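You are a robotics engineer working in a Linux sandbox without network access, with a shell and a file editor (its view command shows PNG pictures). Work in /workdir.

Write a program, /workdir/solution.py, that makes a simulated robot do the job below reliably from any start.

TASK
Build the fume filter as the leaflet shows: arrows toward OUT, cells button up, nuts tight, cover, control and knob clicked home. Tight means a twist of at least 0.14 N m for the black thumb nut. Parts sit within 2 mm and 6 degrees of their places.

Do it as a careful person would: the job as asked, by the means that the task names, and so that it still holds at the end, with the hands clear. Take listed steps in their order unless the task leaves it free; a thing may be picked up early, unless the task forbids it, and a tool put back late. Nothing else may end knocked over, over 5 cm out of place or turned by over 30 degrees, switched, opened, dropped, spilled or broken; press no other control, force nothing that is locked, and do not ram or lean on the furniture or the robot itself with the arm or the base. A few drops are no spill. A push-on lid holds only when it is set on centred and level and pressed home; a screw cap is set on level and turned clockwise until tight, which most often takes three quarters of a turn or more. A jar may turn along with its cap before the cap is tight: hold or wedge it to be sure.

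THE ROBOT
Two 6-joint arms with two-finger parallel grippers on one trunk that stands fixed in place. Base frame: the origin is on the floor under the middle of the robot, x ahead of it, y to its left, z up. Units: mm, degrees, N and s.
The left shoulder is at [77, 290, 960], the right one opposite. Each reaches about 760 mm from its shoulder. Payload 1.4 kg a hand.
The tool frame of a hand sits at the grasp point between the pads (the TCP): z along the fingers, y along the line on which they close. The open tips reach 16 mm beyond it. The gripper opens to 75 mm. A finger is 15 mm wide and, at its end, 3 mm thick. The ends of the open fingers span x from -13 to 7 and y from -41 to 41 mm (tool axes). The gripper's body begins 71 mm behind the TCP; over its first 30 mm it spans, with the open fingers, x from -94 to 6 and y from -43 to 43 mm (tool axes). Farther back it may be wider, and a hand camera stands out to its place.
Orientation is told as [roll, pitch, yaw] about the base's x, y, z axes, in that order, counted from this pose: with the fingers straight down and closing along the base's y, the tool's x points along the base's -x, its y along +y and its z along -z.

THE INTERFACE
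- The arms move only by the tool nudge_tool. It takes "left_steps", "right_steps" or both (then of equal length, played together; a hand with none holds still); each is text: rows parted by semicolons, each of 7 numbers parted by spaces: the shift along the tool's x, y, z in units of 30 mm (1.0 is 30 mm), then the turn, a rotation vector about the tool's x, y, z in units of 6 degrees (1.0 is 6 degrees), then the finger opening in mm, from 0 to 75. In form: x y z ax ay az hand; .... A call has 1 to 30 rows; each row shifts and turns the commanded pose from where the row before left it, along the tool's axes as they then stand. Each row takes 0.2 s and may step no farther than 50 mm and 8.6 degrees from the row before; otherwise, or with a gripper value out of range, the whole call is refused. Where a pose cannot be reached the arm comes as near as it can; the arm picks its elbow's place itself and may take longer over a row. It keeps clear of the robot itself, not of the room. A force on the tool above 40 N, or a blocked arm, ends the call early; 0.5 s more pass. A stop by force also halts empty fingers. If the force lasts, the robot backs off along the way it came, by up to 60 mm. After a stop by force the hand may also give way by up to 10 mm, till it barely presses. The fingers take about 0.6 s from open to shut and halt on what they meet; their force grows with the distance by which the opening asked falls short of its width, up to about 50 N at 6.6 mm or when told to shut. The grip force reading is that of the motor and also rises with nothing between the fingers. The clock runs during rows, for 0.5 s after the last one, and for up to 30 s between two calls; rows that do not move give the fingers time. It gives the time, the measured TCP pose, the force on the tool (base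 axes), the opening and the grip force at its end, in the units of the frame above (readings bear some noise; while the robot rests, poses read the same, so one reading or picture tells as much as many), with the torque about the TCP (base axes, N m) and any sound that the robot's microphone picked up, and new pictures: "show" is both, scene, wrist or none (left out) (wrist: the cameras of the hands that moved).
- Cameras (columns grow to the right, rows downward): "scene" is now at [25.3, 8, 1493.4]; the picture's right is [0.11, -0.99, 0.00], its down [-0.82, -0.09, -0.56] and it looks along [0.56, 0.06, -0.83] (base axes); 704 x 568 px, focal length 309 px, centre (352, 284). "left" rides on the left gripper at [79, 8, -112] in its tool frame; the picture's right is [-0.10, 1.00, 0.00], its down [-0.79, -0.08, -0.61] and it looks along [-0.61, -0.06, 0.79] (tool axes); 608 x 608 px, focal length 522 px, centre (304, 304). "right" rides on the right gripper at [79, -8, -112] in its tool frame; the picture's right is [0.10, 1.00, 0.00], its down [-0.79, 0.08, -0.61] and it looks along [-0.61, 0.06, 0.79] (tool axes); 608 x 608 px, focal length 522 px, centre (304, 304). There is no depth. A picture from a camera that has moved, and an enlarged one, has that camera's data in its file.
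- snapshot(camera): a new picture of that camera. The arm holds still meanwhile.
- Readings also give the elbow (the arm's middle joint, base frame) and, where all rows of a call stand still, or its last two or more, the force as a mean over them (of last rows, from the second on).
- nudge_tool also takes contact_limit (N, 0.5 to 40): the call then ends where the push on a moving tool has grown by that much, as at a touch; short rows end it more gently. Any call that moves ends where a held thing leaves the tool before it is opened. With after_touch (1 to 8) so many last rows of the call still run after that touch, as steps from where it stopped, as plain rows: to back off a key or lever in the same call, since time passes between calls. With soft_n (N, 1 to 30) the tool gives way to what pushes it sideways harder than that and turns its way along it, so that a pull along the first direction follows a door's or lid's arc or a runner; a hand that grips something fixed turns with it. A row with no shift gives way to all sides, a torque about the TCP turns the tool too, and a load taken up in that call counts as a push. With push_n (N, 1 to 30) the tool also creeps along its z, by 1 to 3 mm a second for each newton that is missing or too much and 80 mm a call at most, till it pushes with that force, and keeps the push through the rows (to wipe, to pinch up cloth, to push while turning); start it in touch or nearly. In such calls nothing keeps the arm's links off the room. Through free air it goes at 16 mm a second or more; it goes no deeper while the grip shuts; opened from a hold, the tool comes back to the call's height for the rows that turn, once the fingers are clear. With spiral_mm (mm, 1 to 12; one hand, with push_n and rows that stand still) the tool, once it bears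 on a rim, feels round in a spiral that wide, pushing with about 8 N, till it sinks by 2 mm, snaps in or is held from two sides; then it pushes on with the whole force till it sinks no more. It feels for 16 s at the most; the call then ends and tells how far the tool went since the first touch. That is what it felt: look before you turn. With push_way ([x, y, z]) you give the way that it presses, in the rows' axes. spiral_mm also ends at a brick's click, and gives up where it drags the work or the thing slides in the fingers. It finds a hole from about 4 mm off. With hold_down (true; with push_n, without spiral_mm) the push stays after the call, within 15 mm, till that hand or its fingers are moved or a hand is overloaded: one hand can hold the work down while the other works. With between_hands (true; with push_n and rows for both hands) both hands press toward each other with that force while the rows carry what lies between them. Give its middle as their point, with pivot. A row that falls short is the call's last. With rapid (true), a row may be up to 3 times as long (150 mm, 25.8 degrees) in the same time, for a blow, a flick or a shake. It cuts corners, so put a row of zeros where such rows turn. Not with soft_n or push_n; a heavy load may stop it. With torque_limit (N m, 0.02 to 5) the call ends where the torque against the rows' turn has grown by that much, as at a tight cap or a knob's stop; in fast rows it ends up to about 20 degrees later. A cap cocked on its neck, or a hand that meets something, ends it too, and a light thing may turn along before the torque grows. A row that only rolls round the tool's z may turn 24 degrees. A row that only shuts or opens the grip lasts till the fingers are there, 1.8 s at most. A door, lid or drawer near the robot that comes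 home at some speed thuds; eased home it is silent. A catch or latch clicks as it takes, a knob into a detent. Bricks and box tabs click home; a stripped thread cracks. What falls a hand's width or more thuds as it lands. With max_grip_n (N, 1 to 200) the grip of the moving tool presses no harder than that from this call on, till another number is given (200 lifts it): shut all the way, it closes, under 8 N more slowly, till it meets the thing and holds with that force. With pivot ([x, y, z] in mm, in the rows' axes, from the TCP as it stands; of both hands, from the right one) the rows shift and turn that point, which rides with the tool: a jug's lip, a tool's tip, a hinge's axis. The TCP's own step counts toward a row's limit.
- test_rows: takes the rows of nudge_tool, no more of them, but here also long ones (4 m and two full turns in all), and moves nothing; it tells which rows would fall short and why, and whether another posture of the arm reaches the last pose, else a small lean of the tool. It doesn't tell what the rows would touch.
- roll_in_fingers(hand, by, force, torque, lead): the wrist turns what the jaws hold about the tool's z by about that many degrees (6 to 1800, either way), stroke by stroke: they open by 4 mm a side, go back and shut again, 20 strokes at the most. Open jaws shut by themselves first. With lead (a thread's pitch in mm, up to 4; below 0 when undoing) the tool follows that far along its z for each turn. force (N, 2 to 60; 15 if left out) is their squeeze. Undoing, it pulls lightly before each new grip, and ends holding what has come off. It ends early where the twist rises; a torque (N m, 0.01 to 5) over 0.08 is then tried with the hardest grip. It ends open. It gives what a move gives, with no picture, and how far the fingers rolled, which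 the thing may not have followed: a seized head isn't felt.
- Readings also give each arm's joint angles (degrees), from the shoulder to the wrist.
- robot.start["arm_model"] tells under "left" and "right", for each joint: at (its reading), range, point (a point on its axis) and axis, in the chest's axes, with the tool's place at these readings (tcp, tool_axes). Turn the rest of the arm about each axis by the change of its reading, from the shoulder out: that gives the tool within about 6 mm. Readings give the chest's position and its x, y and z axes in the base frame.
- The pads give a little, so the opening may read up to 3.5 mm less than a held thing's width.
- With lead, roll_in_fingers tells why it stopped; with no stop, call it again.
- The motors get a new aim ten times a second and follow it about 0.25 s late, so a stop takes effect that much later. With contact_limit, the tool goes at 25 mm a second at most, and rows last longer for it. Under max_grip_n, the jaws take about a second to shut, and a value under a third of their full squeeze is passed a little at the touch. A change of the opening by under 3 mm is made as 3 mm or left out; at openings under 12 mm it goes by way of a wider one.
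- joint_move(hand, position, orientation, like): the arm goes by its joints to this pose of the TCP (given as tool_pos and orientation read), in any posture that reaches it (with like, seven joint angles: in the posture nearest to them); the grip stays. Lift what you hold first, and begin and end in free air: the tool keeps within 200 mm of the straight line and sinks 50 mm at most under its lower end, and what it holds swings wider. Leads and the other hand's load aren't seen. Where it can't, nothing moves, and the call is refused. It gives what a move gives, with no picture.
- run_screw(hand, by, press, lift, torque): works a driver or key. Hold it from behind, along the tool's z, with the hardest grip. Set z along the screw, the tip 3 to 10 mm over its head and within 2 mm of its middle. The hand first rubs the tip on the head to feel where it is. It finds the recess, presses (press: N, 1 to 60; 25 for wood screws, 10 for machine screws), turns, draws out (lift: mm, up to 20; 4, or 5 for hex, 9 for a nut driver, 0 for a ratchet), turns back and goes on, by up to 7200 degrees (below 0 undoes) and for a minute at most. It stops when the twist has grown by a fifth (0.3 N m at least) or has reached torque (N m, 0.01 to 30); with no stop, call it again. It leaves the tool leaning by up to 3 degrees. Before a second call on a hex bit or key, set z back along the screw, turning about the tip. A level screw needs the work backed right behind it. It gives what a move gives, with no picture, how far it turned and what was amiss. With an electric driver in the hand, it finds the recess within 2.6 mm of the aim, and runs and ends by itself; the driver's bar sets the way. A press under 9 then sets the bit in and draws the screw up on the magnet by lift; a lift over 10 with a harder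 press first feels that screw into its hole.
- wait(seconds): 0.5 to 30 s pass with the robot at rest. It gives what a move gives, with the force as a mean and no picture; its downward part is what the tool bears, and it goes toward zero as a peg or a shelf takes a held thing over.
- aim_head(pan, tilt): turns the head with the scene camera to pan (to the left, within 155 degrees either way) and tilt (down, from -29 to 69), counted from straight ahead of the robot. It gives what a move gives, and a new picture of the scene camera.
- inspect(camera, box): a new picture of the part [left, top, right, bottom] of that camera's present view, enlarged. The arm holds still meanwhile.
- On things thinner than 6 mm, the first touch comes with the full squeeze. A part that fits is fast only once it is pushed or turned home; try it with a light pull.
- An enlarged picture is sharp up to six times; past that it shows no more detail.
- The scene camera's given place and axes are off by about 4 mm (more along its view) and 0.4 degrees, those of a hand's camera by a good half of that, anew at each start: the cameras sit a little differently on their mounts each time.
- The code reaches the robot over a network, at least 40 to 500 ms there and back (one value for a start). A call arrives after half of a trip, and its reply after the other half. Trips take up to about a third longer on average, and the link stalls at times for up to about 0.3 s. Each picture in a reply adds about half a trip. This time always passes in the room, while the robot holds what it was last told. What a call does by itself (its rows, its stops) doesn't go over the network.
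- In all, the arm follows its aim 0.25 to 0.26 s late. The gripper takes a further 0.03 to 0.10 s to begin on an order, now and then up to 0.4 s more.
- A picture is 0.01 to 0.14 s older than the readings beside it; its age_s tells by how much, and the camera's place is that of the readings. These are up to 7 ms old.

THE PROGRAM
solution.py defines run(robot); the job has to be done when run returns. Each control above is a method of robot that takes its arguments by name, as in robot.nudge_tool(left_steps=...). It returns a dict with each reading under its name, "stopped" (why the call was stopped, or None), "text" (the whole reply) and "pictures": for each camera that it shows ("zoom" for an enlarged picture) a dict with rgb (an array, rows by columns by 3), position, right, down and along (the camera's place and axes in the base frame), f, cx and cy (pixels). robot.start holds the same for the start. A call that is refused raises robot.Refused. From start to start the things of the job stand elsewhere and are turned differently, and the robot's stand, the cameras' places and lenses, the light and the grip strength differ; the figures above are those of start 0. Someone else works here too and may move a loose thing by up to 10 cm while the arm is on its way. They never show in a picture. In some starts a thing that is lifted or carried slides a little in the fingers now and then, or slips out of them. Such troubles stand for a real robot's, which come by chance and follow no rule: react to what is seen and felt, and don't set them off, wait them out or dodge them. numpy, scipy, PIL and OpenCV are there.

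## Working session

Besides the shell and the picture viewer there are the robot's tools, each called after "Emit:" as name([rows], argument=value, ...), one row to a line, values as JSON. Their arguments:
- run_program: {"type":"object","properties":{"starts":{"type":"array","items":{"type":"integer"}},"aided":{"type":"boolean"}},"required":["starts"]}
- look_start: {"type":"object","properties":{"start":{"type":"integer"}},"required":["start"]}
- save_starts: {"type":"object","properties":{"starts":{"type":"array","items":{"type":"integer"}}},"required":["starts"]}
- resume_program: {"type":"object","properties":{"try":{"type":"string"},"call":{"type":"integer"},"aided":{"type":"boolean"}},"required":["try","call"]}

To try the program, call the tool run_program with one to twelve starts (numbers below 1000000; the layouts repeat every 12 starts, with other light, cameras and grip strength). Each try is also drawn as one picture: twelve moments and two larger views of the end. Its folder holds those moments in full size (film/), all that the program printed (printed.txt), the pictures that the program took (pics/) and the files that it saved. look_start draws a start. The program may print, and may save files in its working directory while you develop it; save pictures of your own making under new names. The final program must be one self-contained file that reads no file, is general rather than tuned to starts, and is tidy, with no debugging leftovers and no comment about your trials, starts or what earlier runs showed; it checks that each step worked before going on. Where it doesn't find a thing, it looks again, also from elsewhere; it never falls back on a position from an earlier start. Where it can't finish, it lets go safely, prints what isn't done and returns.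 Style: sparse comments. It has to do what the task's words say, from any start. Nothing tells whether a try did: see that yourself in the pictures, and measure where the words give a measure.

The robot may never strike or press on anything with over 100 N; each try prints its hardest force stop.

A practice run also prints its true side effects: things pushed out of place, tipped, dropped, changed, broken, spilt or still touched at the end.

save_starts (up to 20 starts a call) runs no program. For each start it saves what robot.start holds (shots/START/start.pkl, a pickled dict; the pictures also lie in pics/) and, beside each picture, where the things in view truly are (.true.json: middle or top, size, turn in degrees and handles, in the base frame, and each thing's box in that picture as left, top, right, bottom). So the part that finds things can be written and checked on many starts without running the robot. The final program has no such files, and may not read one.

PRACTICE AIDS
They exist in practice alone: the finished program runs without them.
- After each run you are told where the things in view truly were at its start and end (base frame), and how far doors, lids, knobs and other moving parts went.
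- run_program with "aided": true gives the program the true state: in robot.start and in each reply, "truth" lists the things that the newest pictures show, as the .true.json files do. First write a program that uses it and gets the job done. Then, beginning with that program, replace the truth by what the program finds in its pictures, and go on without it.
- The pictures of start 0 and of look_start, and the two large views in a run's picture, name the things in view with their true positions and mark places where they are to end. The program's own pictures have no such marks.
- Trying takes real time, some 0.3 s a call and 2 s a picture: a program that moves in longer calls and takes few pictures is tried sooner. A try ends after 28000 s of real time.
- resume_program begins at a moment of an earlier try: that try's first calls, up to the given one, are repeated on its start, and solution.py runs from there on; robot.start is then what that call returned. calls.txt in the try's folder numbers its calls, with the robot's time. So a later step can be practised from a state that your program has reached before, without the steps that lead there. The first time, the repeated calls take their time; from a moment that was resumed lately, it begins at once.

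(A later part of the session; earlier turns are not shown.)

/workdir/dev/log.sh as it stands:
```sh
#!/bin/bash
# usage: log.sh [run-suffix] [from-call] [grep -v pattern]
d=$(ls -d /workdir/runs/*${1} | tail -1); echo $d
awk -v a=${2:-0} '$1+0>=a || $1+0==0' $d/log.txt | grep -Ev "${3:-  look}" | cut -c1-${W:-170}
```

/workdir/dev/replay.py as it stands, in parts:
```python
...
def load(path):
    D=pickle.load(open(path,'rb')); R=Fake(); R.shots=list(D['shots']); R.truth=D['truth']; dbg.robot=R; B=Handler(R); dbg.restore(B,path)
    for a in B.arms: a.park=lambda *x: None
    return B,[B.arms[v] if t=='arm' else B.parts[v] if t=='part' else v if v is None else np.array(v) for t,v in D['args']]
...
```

```bash
cd /workdir; W=200 dev/log.sh 034_start3 655 "zzz" | awk '$1<800' | grep -vE "settle|MARK" | cut -c1-190 | head -90
```

```text
/workdir/runs/034_start3
 656  1260   look r [-0.   0.  -0.1 -0.   0.   0. ] base:0.64 cell:0.62 plea:0.79 carb:0.85 carb:0.87 spee:0.79 fan:0.58 gril:0.69
 657  1260   look r [-0.   0.1 -0.1  0.   0.  -0. ] spee:0.76
 657  1260  landed [ 0.9 -0.9 -0.  -0.4 -0.7 -0.3] 1.78
 661  1270   look r [ 0.   0.   0.1 -0.   0.  -0. ] base:0.61 cell:0.83 plea:0.80 carb:0.82 carb:0.87 spee:0.75 fan:0.59 gril:0.76
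 662  1270   look r [-0.  0. -0.  0. -0. -0.] spee:0.77
 662  1270  landed [ 1.  -0.3 -0.6  0.1  0.5  0.2] 0.91
 664  1274    stall [0.5 0.8 4.  0.2 0.4 0.1] [-0.3  2.6  1.1 -2.4 -0.5 -0.5] [-1.69, 0.29, 8.29]
 665  1291    > nudge_tool the right tool went since the first touch: [0.2, 0.0, -0.4]
 666  1292    seek [0.8 0.6 4.4 0.6 1.5 0.7] [0. 0. 0. 0. 0. 0.] None
 668  1295    down [0.6 0.9 3.9 0.6 1.5 0.7] [-0.   1.4  0.6 -1.9 -0.  -0. ] [-1.17, -0.06, 5.01]
 669  1297    press 5 [-0.6  1.7  3.6  0.6  1.6  0.9] [-0.2  2.2  1.3 -0.4 -1.4  0. ] [0.29, 1.05, 8.3]
 670  1299    press 10 [-0.9  1.2  2.7  0.6  1.7  0.8] [ 0.1  3.6  2.2 -0.6 -2.6 -0.1] [-0.16, 0.78, 13.03]
 671  1301    press 15 [-3.7  0.9 -4.4  0.8  2.3  0.8] [-0.   4.4  2.4  0.1 -3.2 -0.1] [-0.52, 0.6, 16.38]
 673  1303   look r [-0.  -0.  -0.3 -0.  -0.  -0. ] base:0.67 carb:0.84 carb:0.90 spee:0.72[ 1.2 -0.  -0.9  0.1  3.5 -0.2] fan:0.59 gril:0.80
 674  1303   look r [-0.   0.  -0.1  0.   0.  -0. ] spee:0.72
 674  1303    seen [-0.5  0.2 -0.7 -1.4 -0.4  0.8] [ 0.2 -0.1  0.5 -0.3 -0.2  0.3] [-0.01, 1.12, 3.49]
 674  1303    sits 0.69 [-0.  -0.   0.   0.5 -0.1  0. ]
 678  1310   look r [ 0.2  0.1  1.1  0.1 -0.2  0. ] base:0.54 cell:0.76 plea:0.71 dust:0.73 carb:0.69 carb:0.78 spee:0.77[-0.   0.1  0.5 -0.1  2.5 -0. ] fan:0.52 gril:0.67
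 680  1315   look r [-0.1 -0.  -0.7 -0.1  0.  -0. ] base:0.61 cell:0.82 plea:0.83 carb:0.85 carb:0.87 spee:0.74[ 0.6  0.  -0.   0.4  3.   0. ] fan:0.52 gril:0.69
 681  1315   look r [-0.   0.1 -0.1 -0.   0.  -0. ] spee:0.77
 681  1315  landed [ 0.5 -0.5  0.6 -0.3 -1.3 -0.3] 1.36
 685  1325   look r [ 0. -0.  0. -0. -0.  0.] base:0.59 cell:0.85 plea:0.81 carb:0.87 carb:0.86 spee:0.73[ 0.8  0.  -0.4  0.2  3.1 -0.2] fan:0.54 gril:0.72
 686  1325   look r [-0.  0. -0. -0.  0. -0.] spee:0.73
 686  1325  landed [ 1.1 -1.5 -0.1  0.3  0.1  0.2] 1.86
 690  1334   look r [ 0.  -0.   0.2 -0.   0.   0. ] base:0.61 cell:0.89 plea:0.81 carb:0.85 carb:0.84 spee:0.69[ 0.7  0.  -0.2  0.2  3.  -0.1] fan:0.58 gril:0.73
 691  1334   look r [-0.   0.  -0.1 -0.   0.  -0. ] spee:0.78
 691  1334  landed [ 0.7  0.  -0.2 -0.1  0.2  0.3] 0.70
 693  1339    stall [ 0.2  0.3  3.9 -0.1  0.1  0.2] [-0.2  2.6  1.  -2.4 -0.5 -0.1] [-0.58, 1.24, 8.92]
 694  1356    > nudge_tool the right tool went since the first touch: [0.1, 0.1, -0.6]
 695  1357    seek [0.3 1.  4.4 0.7 0.8 0.2] [0. 0. 0. 0. 0. 0.] None
 697  1360    down [0.3 1.1 3.9 0.7 0.8 0.2] [ 0.   1.4  0.6 -1.9 -0.   0. ] [-0.57, 0.11, 5.27]
 698  1362    press 5 [-0.4  1.   3.4  0.8  1.   0.2] [ 0.   2.2  1.2 -0.2 -1.   0. ] [0.3, 1.39, 7.93]
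 699  1364    press 10 [-1.1  0.6  2.5  0.7  1.2  0.2] [ 0.   3.6  2.3 -0.5 -2.1 -0. ] [-1.37, 0.13, 12.41]
 700  1365    press 15 [-1.3  0.6  1.5  0.7  1.2  0.2] [-0.   5.   2.9 -0.5 -3.  -0.1] [-0.61, 0.43, 18.32]
 701  1367    press 20 [-2.8 -0.3  0.3  0.5  1.4  0.2] [-0.1  6.3  3.5 -0.9 -3.7 -0.2] [-0.58, 0.78, 23.82]
 702  1369    press 25 [-4.8 -1.5 -2.9  0.3  1.7  0.3] [-0.   7.4  4.1 -1.1 -4.4 -0.2] [-0.41, 0.5, 28.29]
 704  1371   look r [ 0. -0.  0. -0.  0. -0.] base:0.60 plea:0.77 carb:0.85 carb:0.86 spee:0.75 fan:0.62 gril:0.75
 705  1371   look r [ 0. -0. -0. -0.  0. -0.] spee:0.73
 705  1371    seen [ 0.4  0.2  4.6 -0.3 -0.9  0.3] [ 0.1  0.4  0.6 -0.3 -0.2  0.1] [-0.2, 0.7, 4.87]
 705  1371    sits 0.70 [-0.3 -0.   4.5  0.3 -0.2  0.3]
 709  1378   look r [-0.1  0.  -0.1  0.  -0.   0. ] base:0.52 cell:0.79 plea:0.82 dust:0.74 carb:0.71 carb:0.75 spee:0.81 fan:0.63 gril:0.65 gril:0.73
 711  1383   look r [ 0.   0.1  0.1  0.  -0.1  0. ] base:0.61 cell:0.85 plea:0.84 carb:0.86 carb:0.87 spee:0.74 fan:0.60 gril:0.71
 712  1383   look r [-0.  -0.  -0.2 -0.1  0.  -0. ] spee:0.74
 712  1383  landed [ 0.6 -1.2 -0.8 -0.4 -0.7 -0.1] 1.86
 716  1393   look r [-0. -0.  0.  0. -0.  0.] base:0.62 cell:0.74 plea:0.83 carb:0.85 carb:0.87 spee:0.75 fan:0.62 gril:0.73
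 717  1393   look r [ 0.   0.1 -0.1 -0.   0.  -0. ] spee:0.75
 717  1393  landed [-0.  -0.3  0.3 -0.3 -0.1  0.2] 0.54
 719  1398    stall [-0.4  0.7  3.7 -0.3 -0.2  0.2] [-0.4  2.6  1.  -2.4 -0.6 -0.4] [-1.44, 0.08, 8.39]
 720  1402    > nudge_tool the right tool went since the first touch: [-0.7, 0.1, -5.0] | stopped in row 1 (right hand): it sank and bears again, or is held from two sides; the commanded pos
 721  1403    seek [-1.2  1.1  0.1 -0.  -0.5  0.3] [0. 0. 0. 0. 0. 0.] None
 721  1403    down [-1.2  1.1  0.1 -0.  -0.5  0.3] [0. 0. 0. 0. 0. 0.] None
 722  1404    press 5 [-1.9  1.3 -0.8 -0.  -0.4  0.4] [-0.   2.1  1.3 -0.2 -1.1  0. ] [0.78, 0.46, 6.66]
 723  1406    press 10 [-2.7  1.2 -2.1  0.1 -0.3  0.4] [-0.   3.7  2.  -0.1 -1.9 -0.1] [0.97, 1.0, 13.87]
 724  1408    press 15 [-2.8  1.  -2.6  0.1 -0.3  0.4] [ 0.   5.   2.9 -0.5 -2.8 -0.1] [0.39, 0.34, 18.38]
 725  1410    press 20 [-4.3 -0.7 -4.3 -0.2 -0.   0.5] [ 0.   6.2  3.5 -0.8 -3.5 -0. ] [0.15, 0.54, 23.42]
 726  1412    press 25 [-5.5 -0.8 -5.7 -0.2 -0.1  0.5] [-0.1  7.7  4.  -0.9 -4.2 -0.3] [0.83, 0.9, 28.62]
 728  1414   look r [ 0.  -0.1 -0.2 -0.  -0.  -0. ] base:0.62 carb:0.81 carb:0.76 spee:0.73[ 0.7  0.  -1.  -0.1  1.8  0.1] fan:0.51 gril:0.67
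 729  1414   look r [ 0.  0. -0.  0.  0. -0.] spee:0.75
 729  1414    seen [ 0.  -0.2  0.3 -0.6 -1.6  0.2] [ 0.1  0.2  0.8 -0.4 -0.2  0.2] [-0.21, 0.49, 4.76]
 729  1414    sits 0.72 [0.1 0.  0.3 0.3 0.3 0.1]
 729  1414 CHANGED the speed control does not go in
 749  1452   base? 0 0.73 [ 1.4 -1.5 -0.1  0.1 -0.   0.1]
 749  1452 survey level 735.32 missing [] real 1221
 749  1452 fetch speed control [ 439.6 -290.7  745.3] right 2.40 30.00 0.00
 752  1459   look r [ 0.8 -1.4  0.3  0.1  0.2 -0.1] knob:0.90 spee:0.76 thum:0.88[-0.1  1.7  0.   0.  -0.   1. ] thum:0.87 damp:0.89
 754  1464   look r [-0.6  0.8 -0.2  0.1  0.1  0. ] knob:0.90[ 1.6 -1.3 -0.   0.   0.   0.3] spee:0.78 thum:0.90 damp:0.89
 754  1464  landed [-0.7  2.3  0.1 -0.1 -0.1  0.2] 1.34
 758  1472   look r [-0.   0.1  0.   0.   0.1  0. ] knob:0.95 spee:0.78 thum:0.90 damp:0.89
 758  1472  landed [0.6 0.8 0.1 0.  0.4 0.1] 0.43
 760  1476  take speed control [1.5 0.3 1.3 0.  0.2 0.1]
 762  1479  gap 29.10 30.00 26.70
 766  1490   look r [ 0.5 -0.7 -0.1  0.3  0.1 -0. ] base:0.49[-1.6  2.1  0.  -0.  -0.  -0.1] cell:0.82 plea:0.70 dust:0.68 carb:0.70 carb:0.77 spee:0.80 fan:0.64 gril:0.66
 771  1503   look r [-0.3  0.6  0.1 -0.1 -0.1  0. ] base:0.60[ 1.2 -1.9 -0.   0.   0.  -0.3] cell:0.66 plea:0.79 carb:0.84 carb:0.86 spee:0.64 fan:0.60 gril:0.68
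 772  1503   look r [-0.   0.  -0.1 -0.  -0.  -0. ] spee:0.72
 772  1503  landed [-1.9  2.5 -0.8 -0.3  0.1  0. ] 3.37
 776  1513   look r [-0.   0.1 -0.3 -0.   0.   0. ] base:0.62 cell:0.71 plea:0.80 carb:0.87 carb:0.88 spee:0.75 fan:0.58 gril:0.71
 777  1513   look r [ 0.   0.  -0.1 -0.  -0.  -0. ] spee:0.71
 777  1513  landed [ 1.2 -1.5  0.3 -0.2 -0.8  0.2] 2.48
 781  1523   look r [ 0. -0.  0. -0.  0. -0.] base:0.63 cell:0.84 plea:0.80 carb:0.84 carb:0.87 spee:0.68 fan:0.60 gril:0.76
 782  1523   look r [ 0.  0. -0.  0.  0. -0.] spee:0.75
 782  1523  landed [ 1.3 -0.4 -0.7 -0.1  0.4 -0. ] 1.35
 784  1527    stall [ 0.6  0.2  4.3 -0.   0.3 -0. ] [-0.2  2.6  1.1 -2.5 -0.5 -0.3] [-1.2, 0.33, 8.56]
 785  1544    > nudge_tool the right tool went since the first touch: [0.0, 0.1, -0.4]
 786  1546    seek [0.8 0.5 4.9 0.8 0.5 0.6] [0. 0. 0. 0. 0. 0.] None
 788  1548    down [0.8 0.9 4.2 0.8 0.5 0.7] [-0.   1.5  0.6 -2.1 -0.   0.1] [-0.89, -0.38, 5.23]
 789  1550    press 5 [-0.2  0.8  3.4  0.9  0.9  0.7] [ 0.   2.1  1.3 -0.2 -1.3  0.1] [-1.04, 0.01, 7.76]
 790  1552    press 10 [-3.1  0.4 -3.3  1.1  1.3  0.8] [-0.1  3.2  1.4  0.9 -2.3  0. ] [0.23, 1.67, 12.7]
 791  1554    press 15 [-3.2  0.6 -4.5  1.1  1.3  0.9] [ 0.   4.9  3.  -0.3 -3.5  0.1] [0.17, 0.56, 17.99]
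 792  1556    press 20 [-4.3 -0.3 -6.   1.   1.5  0.8] [-0.   6.3  3.5 -0.4 -4.5 -0.2] [-0.52, 0.62, 23.63]
```

```bash
cd /workdir; awk '$1>=792 && $1<802' runs/034_start3/log.txt | cut -c1-200; for s in 0 1 3; do echo == $s; grep -B3 -A4 "snap" runs/034_start$s/log.txt | grep -vE "look" | cut -c1-150; done | head -70
```

```text
 792  1556    press 20 [-4.3 -0.3 -6.   1.   1.5  0.8] [-0.   6.3  3.5 -0.4 -4.5 -0.2] [-0.52, 0.62, 23.63]
 794  1558   look r [-0.   0.  -0.3  0.  -0.   0. ] base:0.69 carb:0.85 carb:0.88 spee:0.71[ 0.   0.  -0.3 -0.   3.  -0.2] fan:0.57 gril:0.82
 795  1558   look r [ 0.  0. -0. -0.  0. -0.] spee:0.75
 795  1558    seen [-0.5  0.2 -1.  -0.6 -0.9  0.7] [ 0.2  0.1  0.5 -0.3 -0.2  0.2] [0.79, 2.27, 3.74]
 795  1558    sits 0.74 [ 0.1  0.  -0.3  0.5  0.3  0.1]
 796  1562    > nudge_tool heard: snap
 799  1565   look r [ 1.3  0.4 -3.   0.3 -0.4  0. ] base:0.08[-7.9 -1.7  0.  -0.   0.   0. ] cell:0.40 plea:0.21 carb:0.24 carb:0.35 spee:0.53[ 0.9 -0.1 -1.4  0.2  2.2 -0.2] fan:0.27 gril:0.27
 799  1565 CHANGED the base is not where it was
== 0
 907  1614 MARK lined
 909  1618    down [ 0.3  0.2  0.7  0.3 -0.2  0.1] [-0.1  1.5  0.4 -0.7 -0.4 -0.4] [-0.28, -0.19, 1.68]
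 910  1620    press 5 [ 0.   0.3 -0.3  0.2 -0.2  0.2] [-0.1  2.5  1.6  0.2  0.3 -0.1] [0.57, 0.86, 7.8]
 911  1621    > nudge_tool heard: snap
 911  1621    press 10 [-0.2 -0.6 -2.3  0.1 -0.3  0.2] [ 0.   4.4  2.   1.   0.6 -0.2] [2.13, 3.32, 13.69]
 914  1623    seen [ 0.8  0.5 -0.7 -0.3 -0.1  0.1] [ 0.1 -0.1  0.3 -0.2  0.1 -0. ] [1.11, 1.74, 1.58]
--
 950  1680    down [ 0.8  1.1  0.2  0.5 -0.4  0.1] [-0.2  1.4  0.4 -0.6 -0.4 -0.3] [-0.48, 0.32, 3.0]
 951  1682    press 5 [ 0.1  0.3 -0.8  0.4 -0.4  0.1] [-0.   2.2  1.3  2.4  0.5 -0.2] [0.78, 1.32, 5.96]
 952  1683    press 10 [-0.4 -0.  -2.2  0.2 -0.3  0.2] [-0.1  3.5  2.6  4.   1.1 -0.1] [0.57, 0.45, 11.75]
 953  1685    > nudge_tool heard: snap
 953  1685    press 15 [-1.2 -0.7 -4.5 -0.1 -0.3  0.1] [-0.1  4.8  3.3  5.9  1.4 -0.4] [0.85, 1.85, 17.79]
 956  1686    seen [ 0.4  0.3 -0.3 -2.2  2.   0.3] [-0.1  0.   0.3  0.2  0.1 -0.1] [0.42, 0.78, 1.95]
--
5744  7460  landed [ 0.7  0.9 -0.6 -0.2 -0.1  0.1] 1.19
5744  7460 MARK lined
5746  7464    stall [-0.2  0.4  5.8 -0.3  0.   0.1] [-0.2  2.8  1.5 -3.4 -0.6 -0.4] [-0.84, 0.73, 9.79]
5747  7469    > nudge_tool the right tool went since the first touch: [-1.0, -0.5, -7.8] | heard: snap | stopped in row 1 (right hand): it sank and be
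5748  7470    seek [-1.2  0.  -0.4  0.1 -0.2  0.4] [0. 0. 0. 0. 0. 0.] None
5748  7470    down [-1.2  0.  -0.4  0.1 -0.2  0.4] [0. 0. 0. 0. 0. 0.] None
5749  7471    press 5 [-1.8  0.7 -1.7  0.1 -0.1  0.4] [-0.1  2.   1.3 -0.7 -1.3 -0.1] [0.35, 0.59, 7.63]
== 1
 644  1086 MARK lined
 647  1091    down [-0.4  0.4  0.9  0.1 -0.1 -0.1] [-0.2  1.9  0.7 -1.1 -0.5 -0.6] [1.1, 1.53, 4.85]
 648  1092    press 5 [-1.3  0.6 -0.   0.  -0.  -0. ] [-0.1  2.6  1.5  0.3 -0.1  0. ] [0.77, 0.61, 7.54]
 649  1094    > nudge_tool heard: snap
 649  1094    press 10 [-2.6  1.7 -2.2  0.  -0.   0.1] [-0.2  4.4  2.3  1.  -0.2 -0.1] [2.69, 3.09, 13.2]
 652  1095    seen [ 0.1 -0.   0.  -0.4 -0.1  0.1] [ 0.1  0.2 -0.3  0.3 -0.1  0. ] [5.3, 5.04, 2.94]
--
 706  1208    down [-1.1  0.6  3.6  1.   0.2  0.2] [-0.   1.3  0.5 -1.8  0.  -0. ] [-0.81, 0.43, 5.3]
 707  1209    press 5 [-2.9  1.3  2.8  1.1  0.5  0.3] [-0.1  2.3  1.3  0.5 -1.5  0.1] [0.26, 0.17, 8.71]
 708  1211    press 10 [-3.7  1.5  1.8  1.   0.7  0.3] [-0.1  3.6  2.5  0.9 -3.   0.1] [0.93, 1.45, 13.0]
 709  1212    > nudge_tool heard: snap
 709  1212    press 15 [-6.9  0.2 -4.4  1.   1.3  0.4] [-0.   4.7  2.5  2.  -3.9  0.3] [0.92, 1.97, 15.13]
 712  1214    seen [-0.5  0.2 -1.2 -0.5 -0.6  0.1] [ 0.1 -0.2  0.7 -0.1 -0.6  0.1] [0.1, 0.99, 1.97]
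== 3
 618  1188    down [-0.3  0.8  0.5 -0.1 -0.1  0.1] [-0.2  1.4  1.2 -1.2 -0.5 -0.5] [-0.37, 0.24, 3.42]
 619  1190    press 5 [-0.5  0.9 -0.  -0.2 -0.1  0.1] [-0.1  2.5  1.7 -0.1  0.  -0.1] [0.74, 0.62, 6.67]
 620  1192    press 10 [-1.5  0.6 -1.3 -0.3  0.   0.2] [-0.1  4.4  2.2  0.3  0.2 -0. ] [-0.17, 0.21, 11.37]
 621  1194    > nudge_tool heard: snap
 621  1194    press 15 [-2.1  0.2 -3.4 -0.5  0.   0.3] [-0.1  5.9  3.2  0.3  0.3 -0. ] [-0.14, 0.25, 17.46]
 624  1195    seen [ 0.8  0.7 -0.7 -0.4 -0.3 -0.1] [-0.   0.   0.4 -0.2  0.1 -0. ] [0.59, 0.76, 1.46]
--
 795  1558    seen [-0.5  0.2 -1.  -0.6 -0.9  0.7] [ 0.2  0.1  0.5 -0.3 -0.2  0.2] [0.79, 2.27, 3.74]
 795  1558    sits 0.74 [ 0.1  0.  -0.3  0.5  0.3  0.1]
 796  1562    > nudge_tool heard: snap
 799  1565 CHANGED the base is not where it was
 804  1582   settle [4.7 2.3 8.5] 0.86 [-0.1 -1.1 -0.4  0.4 -0.9 -0.3] [  2.  44.  89.  46.  89. -11.]
 819  1603   base? 0 0.01 [-2.2 -0.5 -0.1 -0.  -0.  -0.3]
```

```bash
cd /workdir; awk '$1>=1140 && $1<1300' runs/034_start0/log.txt | grep -v look | cut -c1-170 | head -40; grep -c "  stop " runs/034_start0/log.txt; grep -c "stroke" runs/034_start0/log.txt;  grep "  stop " runs/034_start0/log.txt | sed 's/.*in row \([0-9]*\).* \([-0-9.]*\)$/\1:\2/' | tr '\n' ' '; echo; awk '$1>=3400 && $1<3493' runs/034_start0/log.txt | grep -E "wring|stop " | cut -c1-100 | tail -14
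```

```text
1140  1957    sits 0.91 [-0.2 -0.   0.5  0.2 -0.1  0. ]
1140  1957 SEAT thumb nut [ 0.  52.  80.6] [-0.2 -0.   0.5  0.2 -0.1  0. ] true [-0.3 51.7 81. ] yaw 6.00 tilt 0 [814.0, 827.0] real 1731
1144  1967   settle [0.7 0.6 0.9] 0.47 [ 0.1 -0.1 -0.1 -0.2  0.2  0.3] [ 34.  45.  70.  63.  88. -88.]
1145  1967  landed [ 1.4  3.1  1.9  0.2 -0.3 -0.1] 1.75
1147  1971   settle [ 1.  -0.7 -1.5] 0.59 [-0.2  0.5 -0.5  0.3 -0.1 -0.3] [ 34.  46.  70.  63.  88. -89.]
1148  1971  landed [ 1.8  0.3 -1.6 -0.   0.   0. ] 0.89
1153  1981    > nudge_tool stopped in row 13 (right hand): the torque grew by the amount asked; the commanded pose is now the measured one
1153  1981   stop stopped in row 13 (right hand): the torque grew by the amount asked; the commanded pose is now the measured one -40.48
1158  1986   wring 45.18 0 -42.01 20.70
1163  1992   wring 42.18 0.09 -40.51 20.70
1168  1998   wring 39.18 0.09 -37.80 20.80
1173  2004   wring 36.18 0.09 -35.11 20.80
1178  2009   wring 33.18 0.09 -32.31 20.80
1183  2015   wring 30.18 0.09 -29.35 20.80
1188  2021   wring 27.18 0.09 -26.42 20.70
1193  2026   wring 24.18 0.09 -23.65 20.70
1198  2032   wring 21.18 0.09 -21.07 20.80
1203  2038   wring 18.18 0.09 -18.22 20.80
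1208  2043   wring 15.18 0.09 -15.42 20.80
1213  2049   wring 12.18 0.09 -12.94 20.80
1221  2061    > nudge_tool stopped in row 8 (right hand): the torque grew by the amount asked; the commanded pose is now the measured one
1221  2061   stop stopped in row 8 (right hand): the torque grew by the amount asked; the commanded pose is now the measured one -78.32
1226  2066   wring 84.88 0 -80.31 20.60
1231  2072   wring 81.88 0.08 -78.54 20.60
1236  2078   wring 78.88 0.08 -75.79 20.60
1241  2084   wring 75.88 0.08 -72.44 20.60
1246  2089   wring 72.88 0.09 -69.82 20.60
1251  2095   wring 69.88 0.09 -67.04 20.60
1256  2100   wring 66.88 0.09 -64.31 20.60
1261  2106   wring 63.88 0.09 -60.97 20.60
1266  2112   wring 60.88 0.09 -58.41 20.70
1271  2118   wring 57.88 0.09 -55.57 20.70
1276  2123   wring 54.88 0.09 -52.73 20.70
1281  2129   wring 51.88 0.09 -50.03 20.70
1289  2139    > nudge_tool stopped in row 6 (right hand): the torque grew by the amount asked; the commanded pose is now the measured one
1289  2139   stop stopped in row 6 (right hand): the torque grew by the amount asked; the commanded pose is now the measured one -84.10
1294  2145   wring 90.65 0 -85.86 20.80
1299  2151   wring 87.65 0.08 -84.09 20.80
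65
9
13:-40.48 8:-78.32 6:-84.10 5:-86.74 6:-81.10 5:-86.67 9:-72.60 9:-71.97 6:-82.84 8:-74.85 9:-71.62 7:-79.40 5:-87.00 27:34.11 6:-84.93 9:-70.74 9:-71.26 6:-77.22 5:-86.70 5:-86.70 6:-84.62 6:-84.97 9:-62.16 5:-86.46 5:-86.00 6:-83.80 5:-86.99 5:-86.17 11:-61.13 4:-87.66 6:-83.36 6:-84.59 4:-88.25 6:-85.21 6:-81.21 5:-86.55 4:-86.18 6:-82.53 8:-75.24 5:-86.01 9:-73.14 5:-84.38 4:-87.33 13:-48.08 10:-66.58 11:-59.68 8:-76.88 8:-76.09 5:-86.02 6:-79.40 9:-70.45 6:-81.66 8:-76.37 10:-65.07 8:-77.60 5:-84.75 5:-84.10 4:-86.20 7:-80.46 8:-76.36 7:-79.49 5:-86.49 11:-56.82 6:-82.91 6:-83.45 
3417  4667   wring 79.60 0.15 -75.28 20.80
3422  4672   wring 76.60 0.16 -72.20 20.80
3427  4678   wring 73.60 0.18 -69.71 20.80
3432  4684   wring 70.60 0.21 -66.79 20.80
3437  4689   wring 67.60 0.26 -64.18 20.80
3442  4695   wring 64.60 0.26 -61.41 20.80
3447  4701   wring 61.60 0.26 -58.63 20.80
3455  4711   stop stopped in row 6 (right hand): the torque grew by the amount asked; the commanded 
3460  4717   wring 91.47 0 -86.21 20.80
3465  4722   wring 88.47 0.18 -85.38 20.80
3470  4728   wring 85.47 0.30 -83.29 20.80
3475  4734   wring 82.47 0.30 -80.04 20.80
3480  4739   wring 79.47 0.32 -77.33 20.80
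3485  4745   wring 76.47 0.34 -74.53 20.80
```

```bash
cd /workdir; cat > /tmp/a.py <<'E'
import pickle,numpy as np
C=pickle.load(open('/workdir/runs/034_start0/calls.pkl','rb'))
for i in list(range(1146,1166))+list(range(1210,1222)):
    n,kw,r=C[i]
    if 'right_ft_torque' in r: print(i+1,n,{k:v for k,v in kw.items() if 'steps' not in k and k not in('position','orientation')},len(kw.get('right_steps','').split(';')),r['right_ft_torque'],r['right_wrist_force'],r['right_joint angles'][-1],r['right_opening'],(r['stopped'] or '')[:60])
E
python /tmp/a.py; grep -E "turned|tight" runs/030_start0/log.txt | cut -c1-130 | sed -n '1,50p'
```

```text
1147 nudge_tool {} 10 [-0.05, -0.02, -0.04] [-0.9, 1.6, 2.2] -88.7 38.2 
1149 nudge_tool {} 4 [-0.06, 0.01, -0.08] [0.3, -1.0, 2.2] -88.7 38.2 
1150 nudge_tool {} 4 [-0.01, 0.01, -0.01] [-0.9, 0.1, 2.2] -88.6 38.2 
1151 nudge_tool {'max_grip_n': 50} 1 [0.02, 0.06, 0.0] [-1.6, -1.6, 3.2] -88.7 20.8 
1152 nudge_tool {} 2 [0.02, 0.0, -0.03] [-1.1, -1.6, 4.4] -88.7 20.8 
1153 nudge_tool {'torque_limit': 0.1} 30 [0.09, -0.3, -0.09] [5.0, 3.1, 3.9] -40.4 20.8 stopped in row 13 (right hand): the torque grew by the amoun
1154 nudge_tool {} 4 [-0.12, 0.17, -0.04] [3.3, 3.3, 19.6] -42.0 20.7 
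1155 wait {'seconds': 0.5} 1 [-0.12, 0.16, -0.07] [2.4, 2.3, 19.3] -42.0 20.7 
1156 wait {'seconds': 0.5} 1 [-0.13, 0.19, -0.06] [3.2, 3.9, 18.8] -42.1 20.7 
1157 wait {'seconds': 0.5} 1 [-0.07, 0.14, -0.04] [3.3, 2.6, 19.6] -42.1 20.7 
1158 wait {'seconds': 0.5} 1 [-0.1, 0.14, -0.05] [2.8, 2.4, 19.4] -42.1 20.7 
1159 nudge_tool {} 3 [-0.1, 0.42, 0.1] [-1.9, -1.7, 17.1] -40.9 20.7 
1160 wait {'seconds': 0.5} 1 [-0.12, 0.35, 0.1] [-2.0, -1.4, 17.4] -40.8 20.7 
1161 wait {'seconds': 0.5} 1 [-0.09, 0.28, 0.1] [-1.9, -0.9, 17.9] -40.7 20.7 
1162 wait {'seconds': 0.5} 1 [-0.08, 0.27, 0.08] [-2.6, -1.2, 16.3] -40.6 20.7 
1163 wait {'seconds': 0.5} 1 [-0.06, 0.23, 0.07] [-2.6, -0.8, 17.5] -40.6 20.7 
1164 nudge_tool {} 3 [-0.04, 0.27, 0.05] [-4.3, -1.9, 17.5] -38.1 20.8 
1165 wait {'seconds': 0.5} 1 [-0.08, 0.21, 0.07] [-4.1, -2.3, 18.1] -38.0 20.8 
1166 wait {'seconds': 0.5} 1 [-0.06, 0.16, 0.08] [-3.3, -2.0, 16.4] -37.9 20.8 
1211 wait {'seconds': 0.5} 1 [0.02, 0.05, 0.08] [-2.3, -0.4, 18.2] -13.0 20.8 
1212 wait {'seconds': 0.5} 1 [-0.02, 0.06, 0.08] [-2.3, -0.7, 17.6] -12.9 20.8 
1213 wait {'seconds': 0.5} 1 [-0.01, -0.02, 0.07] [-2.6, -0.7, 18.1] -12.9 20.8 
1214 joint_move {'hand': 'right'} 1 [0.03, -0.08, 0.03] [0.0, 0.7, 2.9] -12.9 20.8 
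1215 nudge_tool {'max_grip_n': 50} 1 [-0.03, 0.03, 0.03] [2.2, 0.7, 0.4] -13.0 37.8 
1216 nudge_tool {} 2 [-0.02, 0.03, 0.01] [2.3, 2.3, 1.1] -13.0 37.8 
1217 nudge_tool {} 17 [-0.01, 0.08, -0.01] [6.0, 3.7, -0.2] -88.6 37.8 
1219 nudge_tool {'max_grip_n': 50} 1 [0.01, 0.02, -0.06] [4.6, 2.8, 0.4] -88.6 20.6 
1220 nudge_tool {} 2 [0.0, 0.07, -0.06] [4.4, 3.1, 0.8] -88.6 20.6 
1221 nudge_tool {'torque_limit': 0.1} 30 [0.17, -0.4, -0.09] [4.0, 2.7, 3.4] -78.3 20.6 stopped in row 8 (right hand): the torque grew by the amount
1222 nudge_tool {} 4 [-0.2, 0.21, -0.04] [4.0, 2.5, 19.0] -80.3 20.6 
 175   284    turned q6 90.3 [ 1.7 -1.7 -1.7] [-0.79, -0.09, 0.07] tz 0.08 j6lag 0.8 21.40
 186   308    turned q6 90.4 [ 2.3 -1.9 -1.1] [-1.13, -1.55, 0.21] tz 0.08 j6lag 0.7 21.40
 197   332    turned q6 89.9 [ 2.8 -2.6 -1.9] [5.02, 1.43, 0.13] tz 0.07 j6lag 1.2 21.10
 208   356    turned q6 90.1 [ 3.3 -1.7 -0.5] [1.05, 0.26, 0.25] tz 0.08 j6lag 1.0 21.10
 219   381    turned q6 89.9 [ 2.9 -1.2 -1.6] [2.07, 0.69, -0.16] tz 0.07 j6lag 1.2 21.40
 230   405    turned q6 90.1 [ 3.  -0.6 -1.1] [2.62, 0.4, 0.32] tz 0.06 j6lag 1.0 21.40
 241   429    turned q6 90.0 [ 3.2 -2.  -1.3] [5.73, 2.3, 0.24] tz 0.07 j6lag 1.2 21.40
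 252   452    turned q6 90.0 [ 3.9 -1.6 -1. ] [5.1, 1.97, -0.01] tz 0.08 j6lag 1.1 21.10
 263   476    turned q6 90.5 [ 2.8 -1.3 -1.5] [0.51, 0.29, -0.03] tz 0.05 j6lag 0.7 21.10
 274   500    turned q6 90.3 [ 3.6 -2.5 -1.8] [7.18, 2.28, 0.85] tz 0.06 j6lag 0.9 21.10
 285   524    turned q6 90.3 [ 3.3 -0.7 -2.1] [5.64, 1.5, 0.77] tz 0.07 j6lag 0.9 21.30
 306   560    tight q6 -64.4 [-2.8  2.  -7.2] [2.98, 2.37, 20.58] tz -0.04 j6lag 1.4 20.60
 311   564    tight q6 -61.5 [-2.2  1.1 -7.2] [-1.61, -1.48, 17.87] tz 0.20 j6lag 3.2 20.70
 316   568    tight q6 -57.3 [-1.8  0.8 -7.3] [-0.99, -1.08, 18.12] tz 0.27 j6lag 3.7 20.80
 321   572    tight q6 -52.4 [-1.5  0.7 -7.2] [-1.12, -1.09, 18.11] tz 0.27 j6lag 3.5 20.80
 326   576    tight q6 -48.5 [-1.2  0.7 -7.5] [-1.05, -0.67, 17.82] tz 0.36 j6lag 4.1 20.80
 331   580    tight q6 -43.9 [-0.6  0.5 -7.6] [-1.72, -1.23, 17.85] tz 0.39 j6lag 4.1 20.80
 336   584    tight q6 -39.6 [-0.2  0.6 -7.5] [-1.21, -0.8, 17.93] tz 0.43 j6lag 4.4 20.80
 341   588    tight q6 -34.8 [-0.2  0.6 -7.5] [-1.34, -1.3, 17.82] tz 0.42 j6lag 4.2 20.70
 346   591    tight q6 -30.2 [ 0.2  0.8 -7.7] [-1.74, -1.41, 17.87] tz 0.41 j6lag 4.1 20.80
 351   595    tight q6 -25.9 [ 1.   1.4 -7.6] [-0.31, -0.36, 18.37] tz 0.43 j6lag 4.3 20.80
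 356   599    tight q6 -21.6 [ 1.6  1.7 -7.5] [-2.27, -1.67, 17.51] tz 0.47 j6lag 4.5 21.00
 361   603    tight q6 -16.2 [ 2.8  2.1 -7.5] [-2.73, -1.46, 17.87] tz 0.36 j6lag 3.6 20.70
 366   607    tight q6 -12.1 [ 3.7  2.5 -7.3] [0.28, -0.42, 18.35] tz 0.45 j6lag 4.0 20.70
 371   611    tight q6 -6.5 [ 5.2  2.5 -7.3] [-2.67, -1.47, 17.86] tz 0.26 j6lag 2.9 20.20
 376   615    tight q6 -1.3 [ 6.6  2.4 -7. ] [-2.27, -1.2, 17.58] tz 0.10 j6lag 2.2 19.60
 381   619    tight q6 2.5 [ 7.7  2.3 -7.1] [1.5, 0.62, 18.93] tz 0.26 j6lag 3.0 19.20
 386   623    tight q6 8.5 [ 9.5  1.6 -7. ] [-1.22, -0.38, 18.48] tz 0.03 j6lag 1.5 17.80
 391   627    tight q6 13.6 [15.6  2.8 -8.8] [-2.18, -1.01, 1.46] tz 0.01 j6lag 0.0 0.00
 396   631    tight q6 18.2 [ 15.    1.8 -12.4] [-0.78, -0.46, 17.45] tz 0.11 j6lag 0.9 0.00
 401   635    tight q6 22.8 [ 15.6   1.  -12.5] [3.8, 1.9, 18.74] tz 0.09 j6lag 0.8 0.00
 406   639    tight q6 27.3 [ 15.8   0.8 -12.7] [3.0, 0.99, 18.44] tz 0.07 j6lag 1.0 0.00
 411   643    tight q6 32.1 [ 15.9   0.5 -12.6] [3.89, 1.57, 18.77] tz 0.09 j6lag 0.7 0.00
 416   647    tight q6 36.7 [ 15.7   0.2 -12.7] [4.24, 1.22, 19.02] tz 0.10 j6lag 0.7 0.00
 421   650    tight q6 41.5 [ 15.8  -0.4 -12.7] [-0.89, -0.78, 17.14] tz 0.07 j6lag 0.6 0.00
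 426   654    tight q6 46.2 [ 16.2  -1.1 -12.6] [3.33, 1.43, 18.73] tz 0.09 j6lag 0.6 0.00
 431   658    tight q6 50.7 [ 16.1  -1.  -12.7] [4.11, 0.87, 19.07] tz 0.09 j6lag 0.8 0.00
 444   674    tight q6 -63.3 [-0.3  1.1 -9.6] [2.49, 1.25, 21.07] tz -0.02 j6lag 0.4 21.00
 449   678    tight q6 -60.6 [ 0.4  0.  -9.6] [-1.48, -1.97, 19.42] tz 0.33 j6lag 2.4 21.00
 454   681    tight q6 -56.3 [ 0.7  0.  -9.6] [-1.02, -0.96, 19.18] tz 0.31 j6lag 2.8 21.00
 459   685    tight q6 -51.9 [  0.9   0.2 -10.4] [-0.54, -0.56, 19.38] tz 0.32 j6lag 3.0 21.00
 464   689    tight q6 -46.9 [  1.3   0.2 -10.6] [-1.62, -0.43, 18.42] tz 0.29 j6lag 2.7 21.10
 469   693    tight q6 -42.7 [  1.4   0.3 -10.8] [-1.96, -0.98, 18.38] tz 0.29 j6lag 3.0 21.10
 474   697    tight q6 -37.9 [  1.9   0.3 -11. ] [-2.58, -1.28, 18.7] tz 0.33 j6lag 2.7 20.80
 479   701    tight q6 -33.0 [  2.3   0.3 -11.3] [-1.49, -0.16, 18.88] tz 0.29 j6lag 2.5 20.80
 484   705    tight q6 -28.6 [  2.5   0.  -11.4] [-2.7, -1.39, 18.29] tz 0.35 j6lag 2.6 20.80
 489   709    tight q6 -24.4 [  2.7   0.1 -11.7] [-2.51, -1.96, 18.2] tz 0.36 j6lag 2.8 20.80
 494   712    tight q6 -19.8 [  3.1   0.1 -11.9] [-3.01, -1.43, 18.27] tz 0.40 j6lag 2.8 20.70
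 499   716    tight q6 -15.2 [  3.5   0.1 -12.1] [0.46, 0.23, 19.1] tz 0.35 j6lag 2.7 20.70
 504   720    tight q6 -10.9 [  4.3  -0.2 -12.2] [-0.58, -0.01, 18.88] tz 0.39 j6lag 2.9 20.80
```

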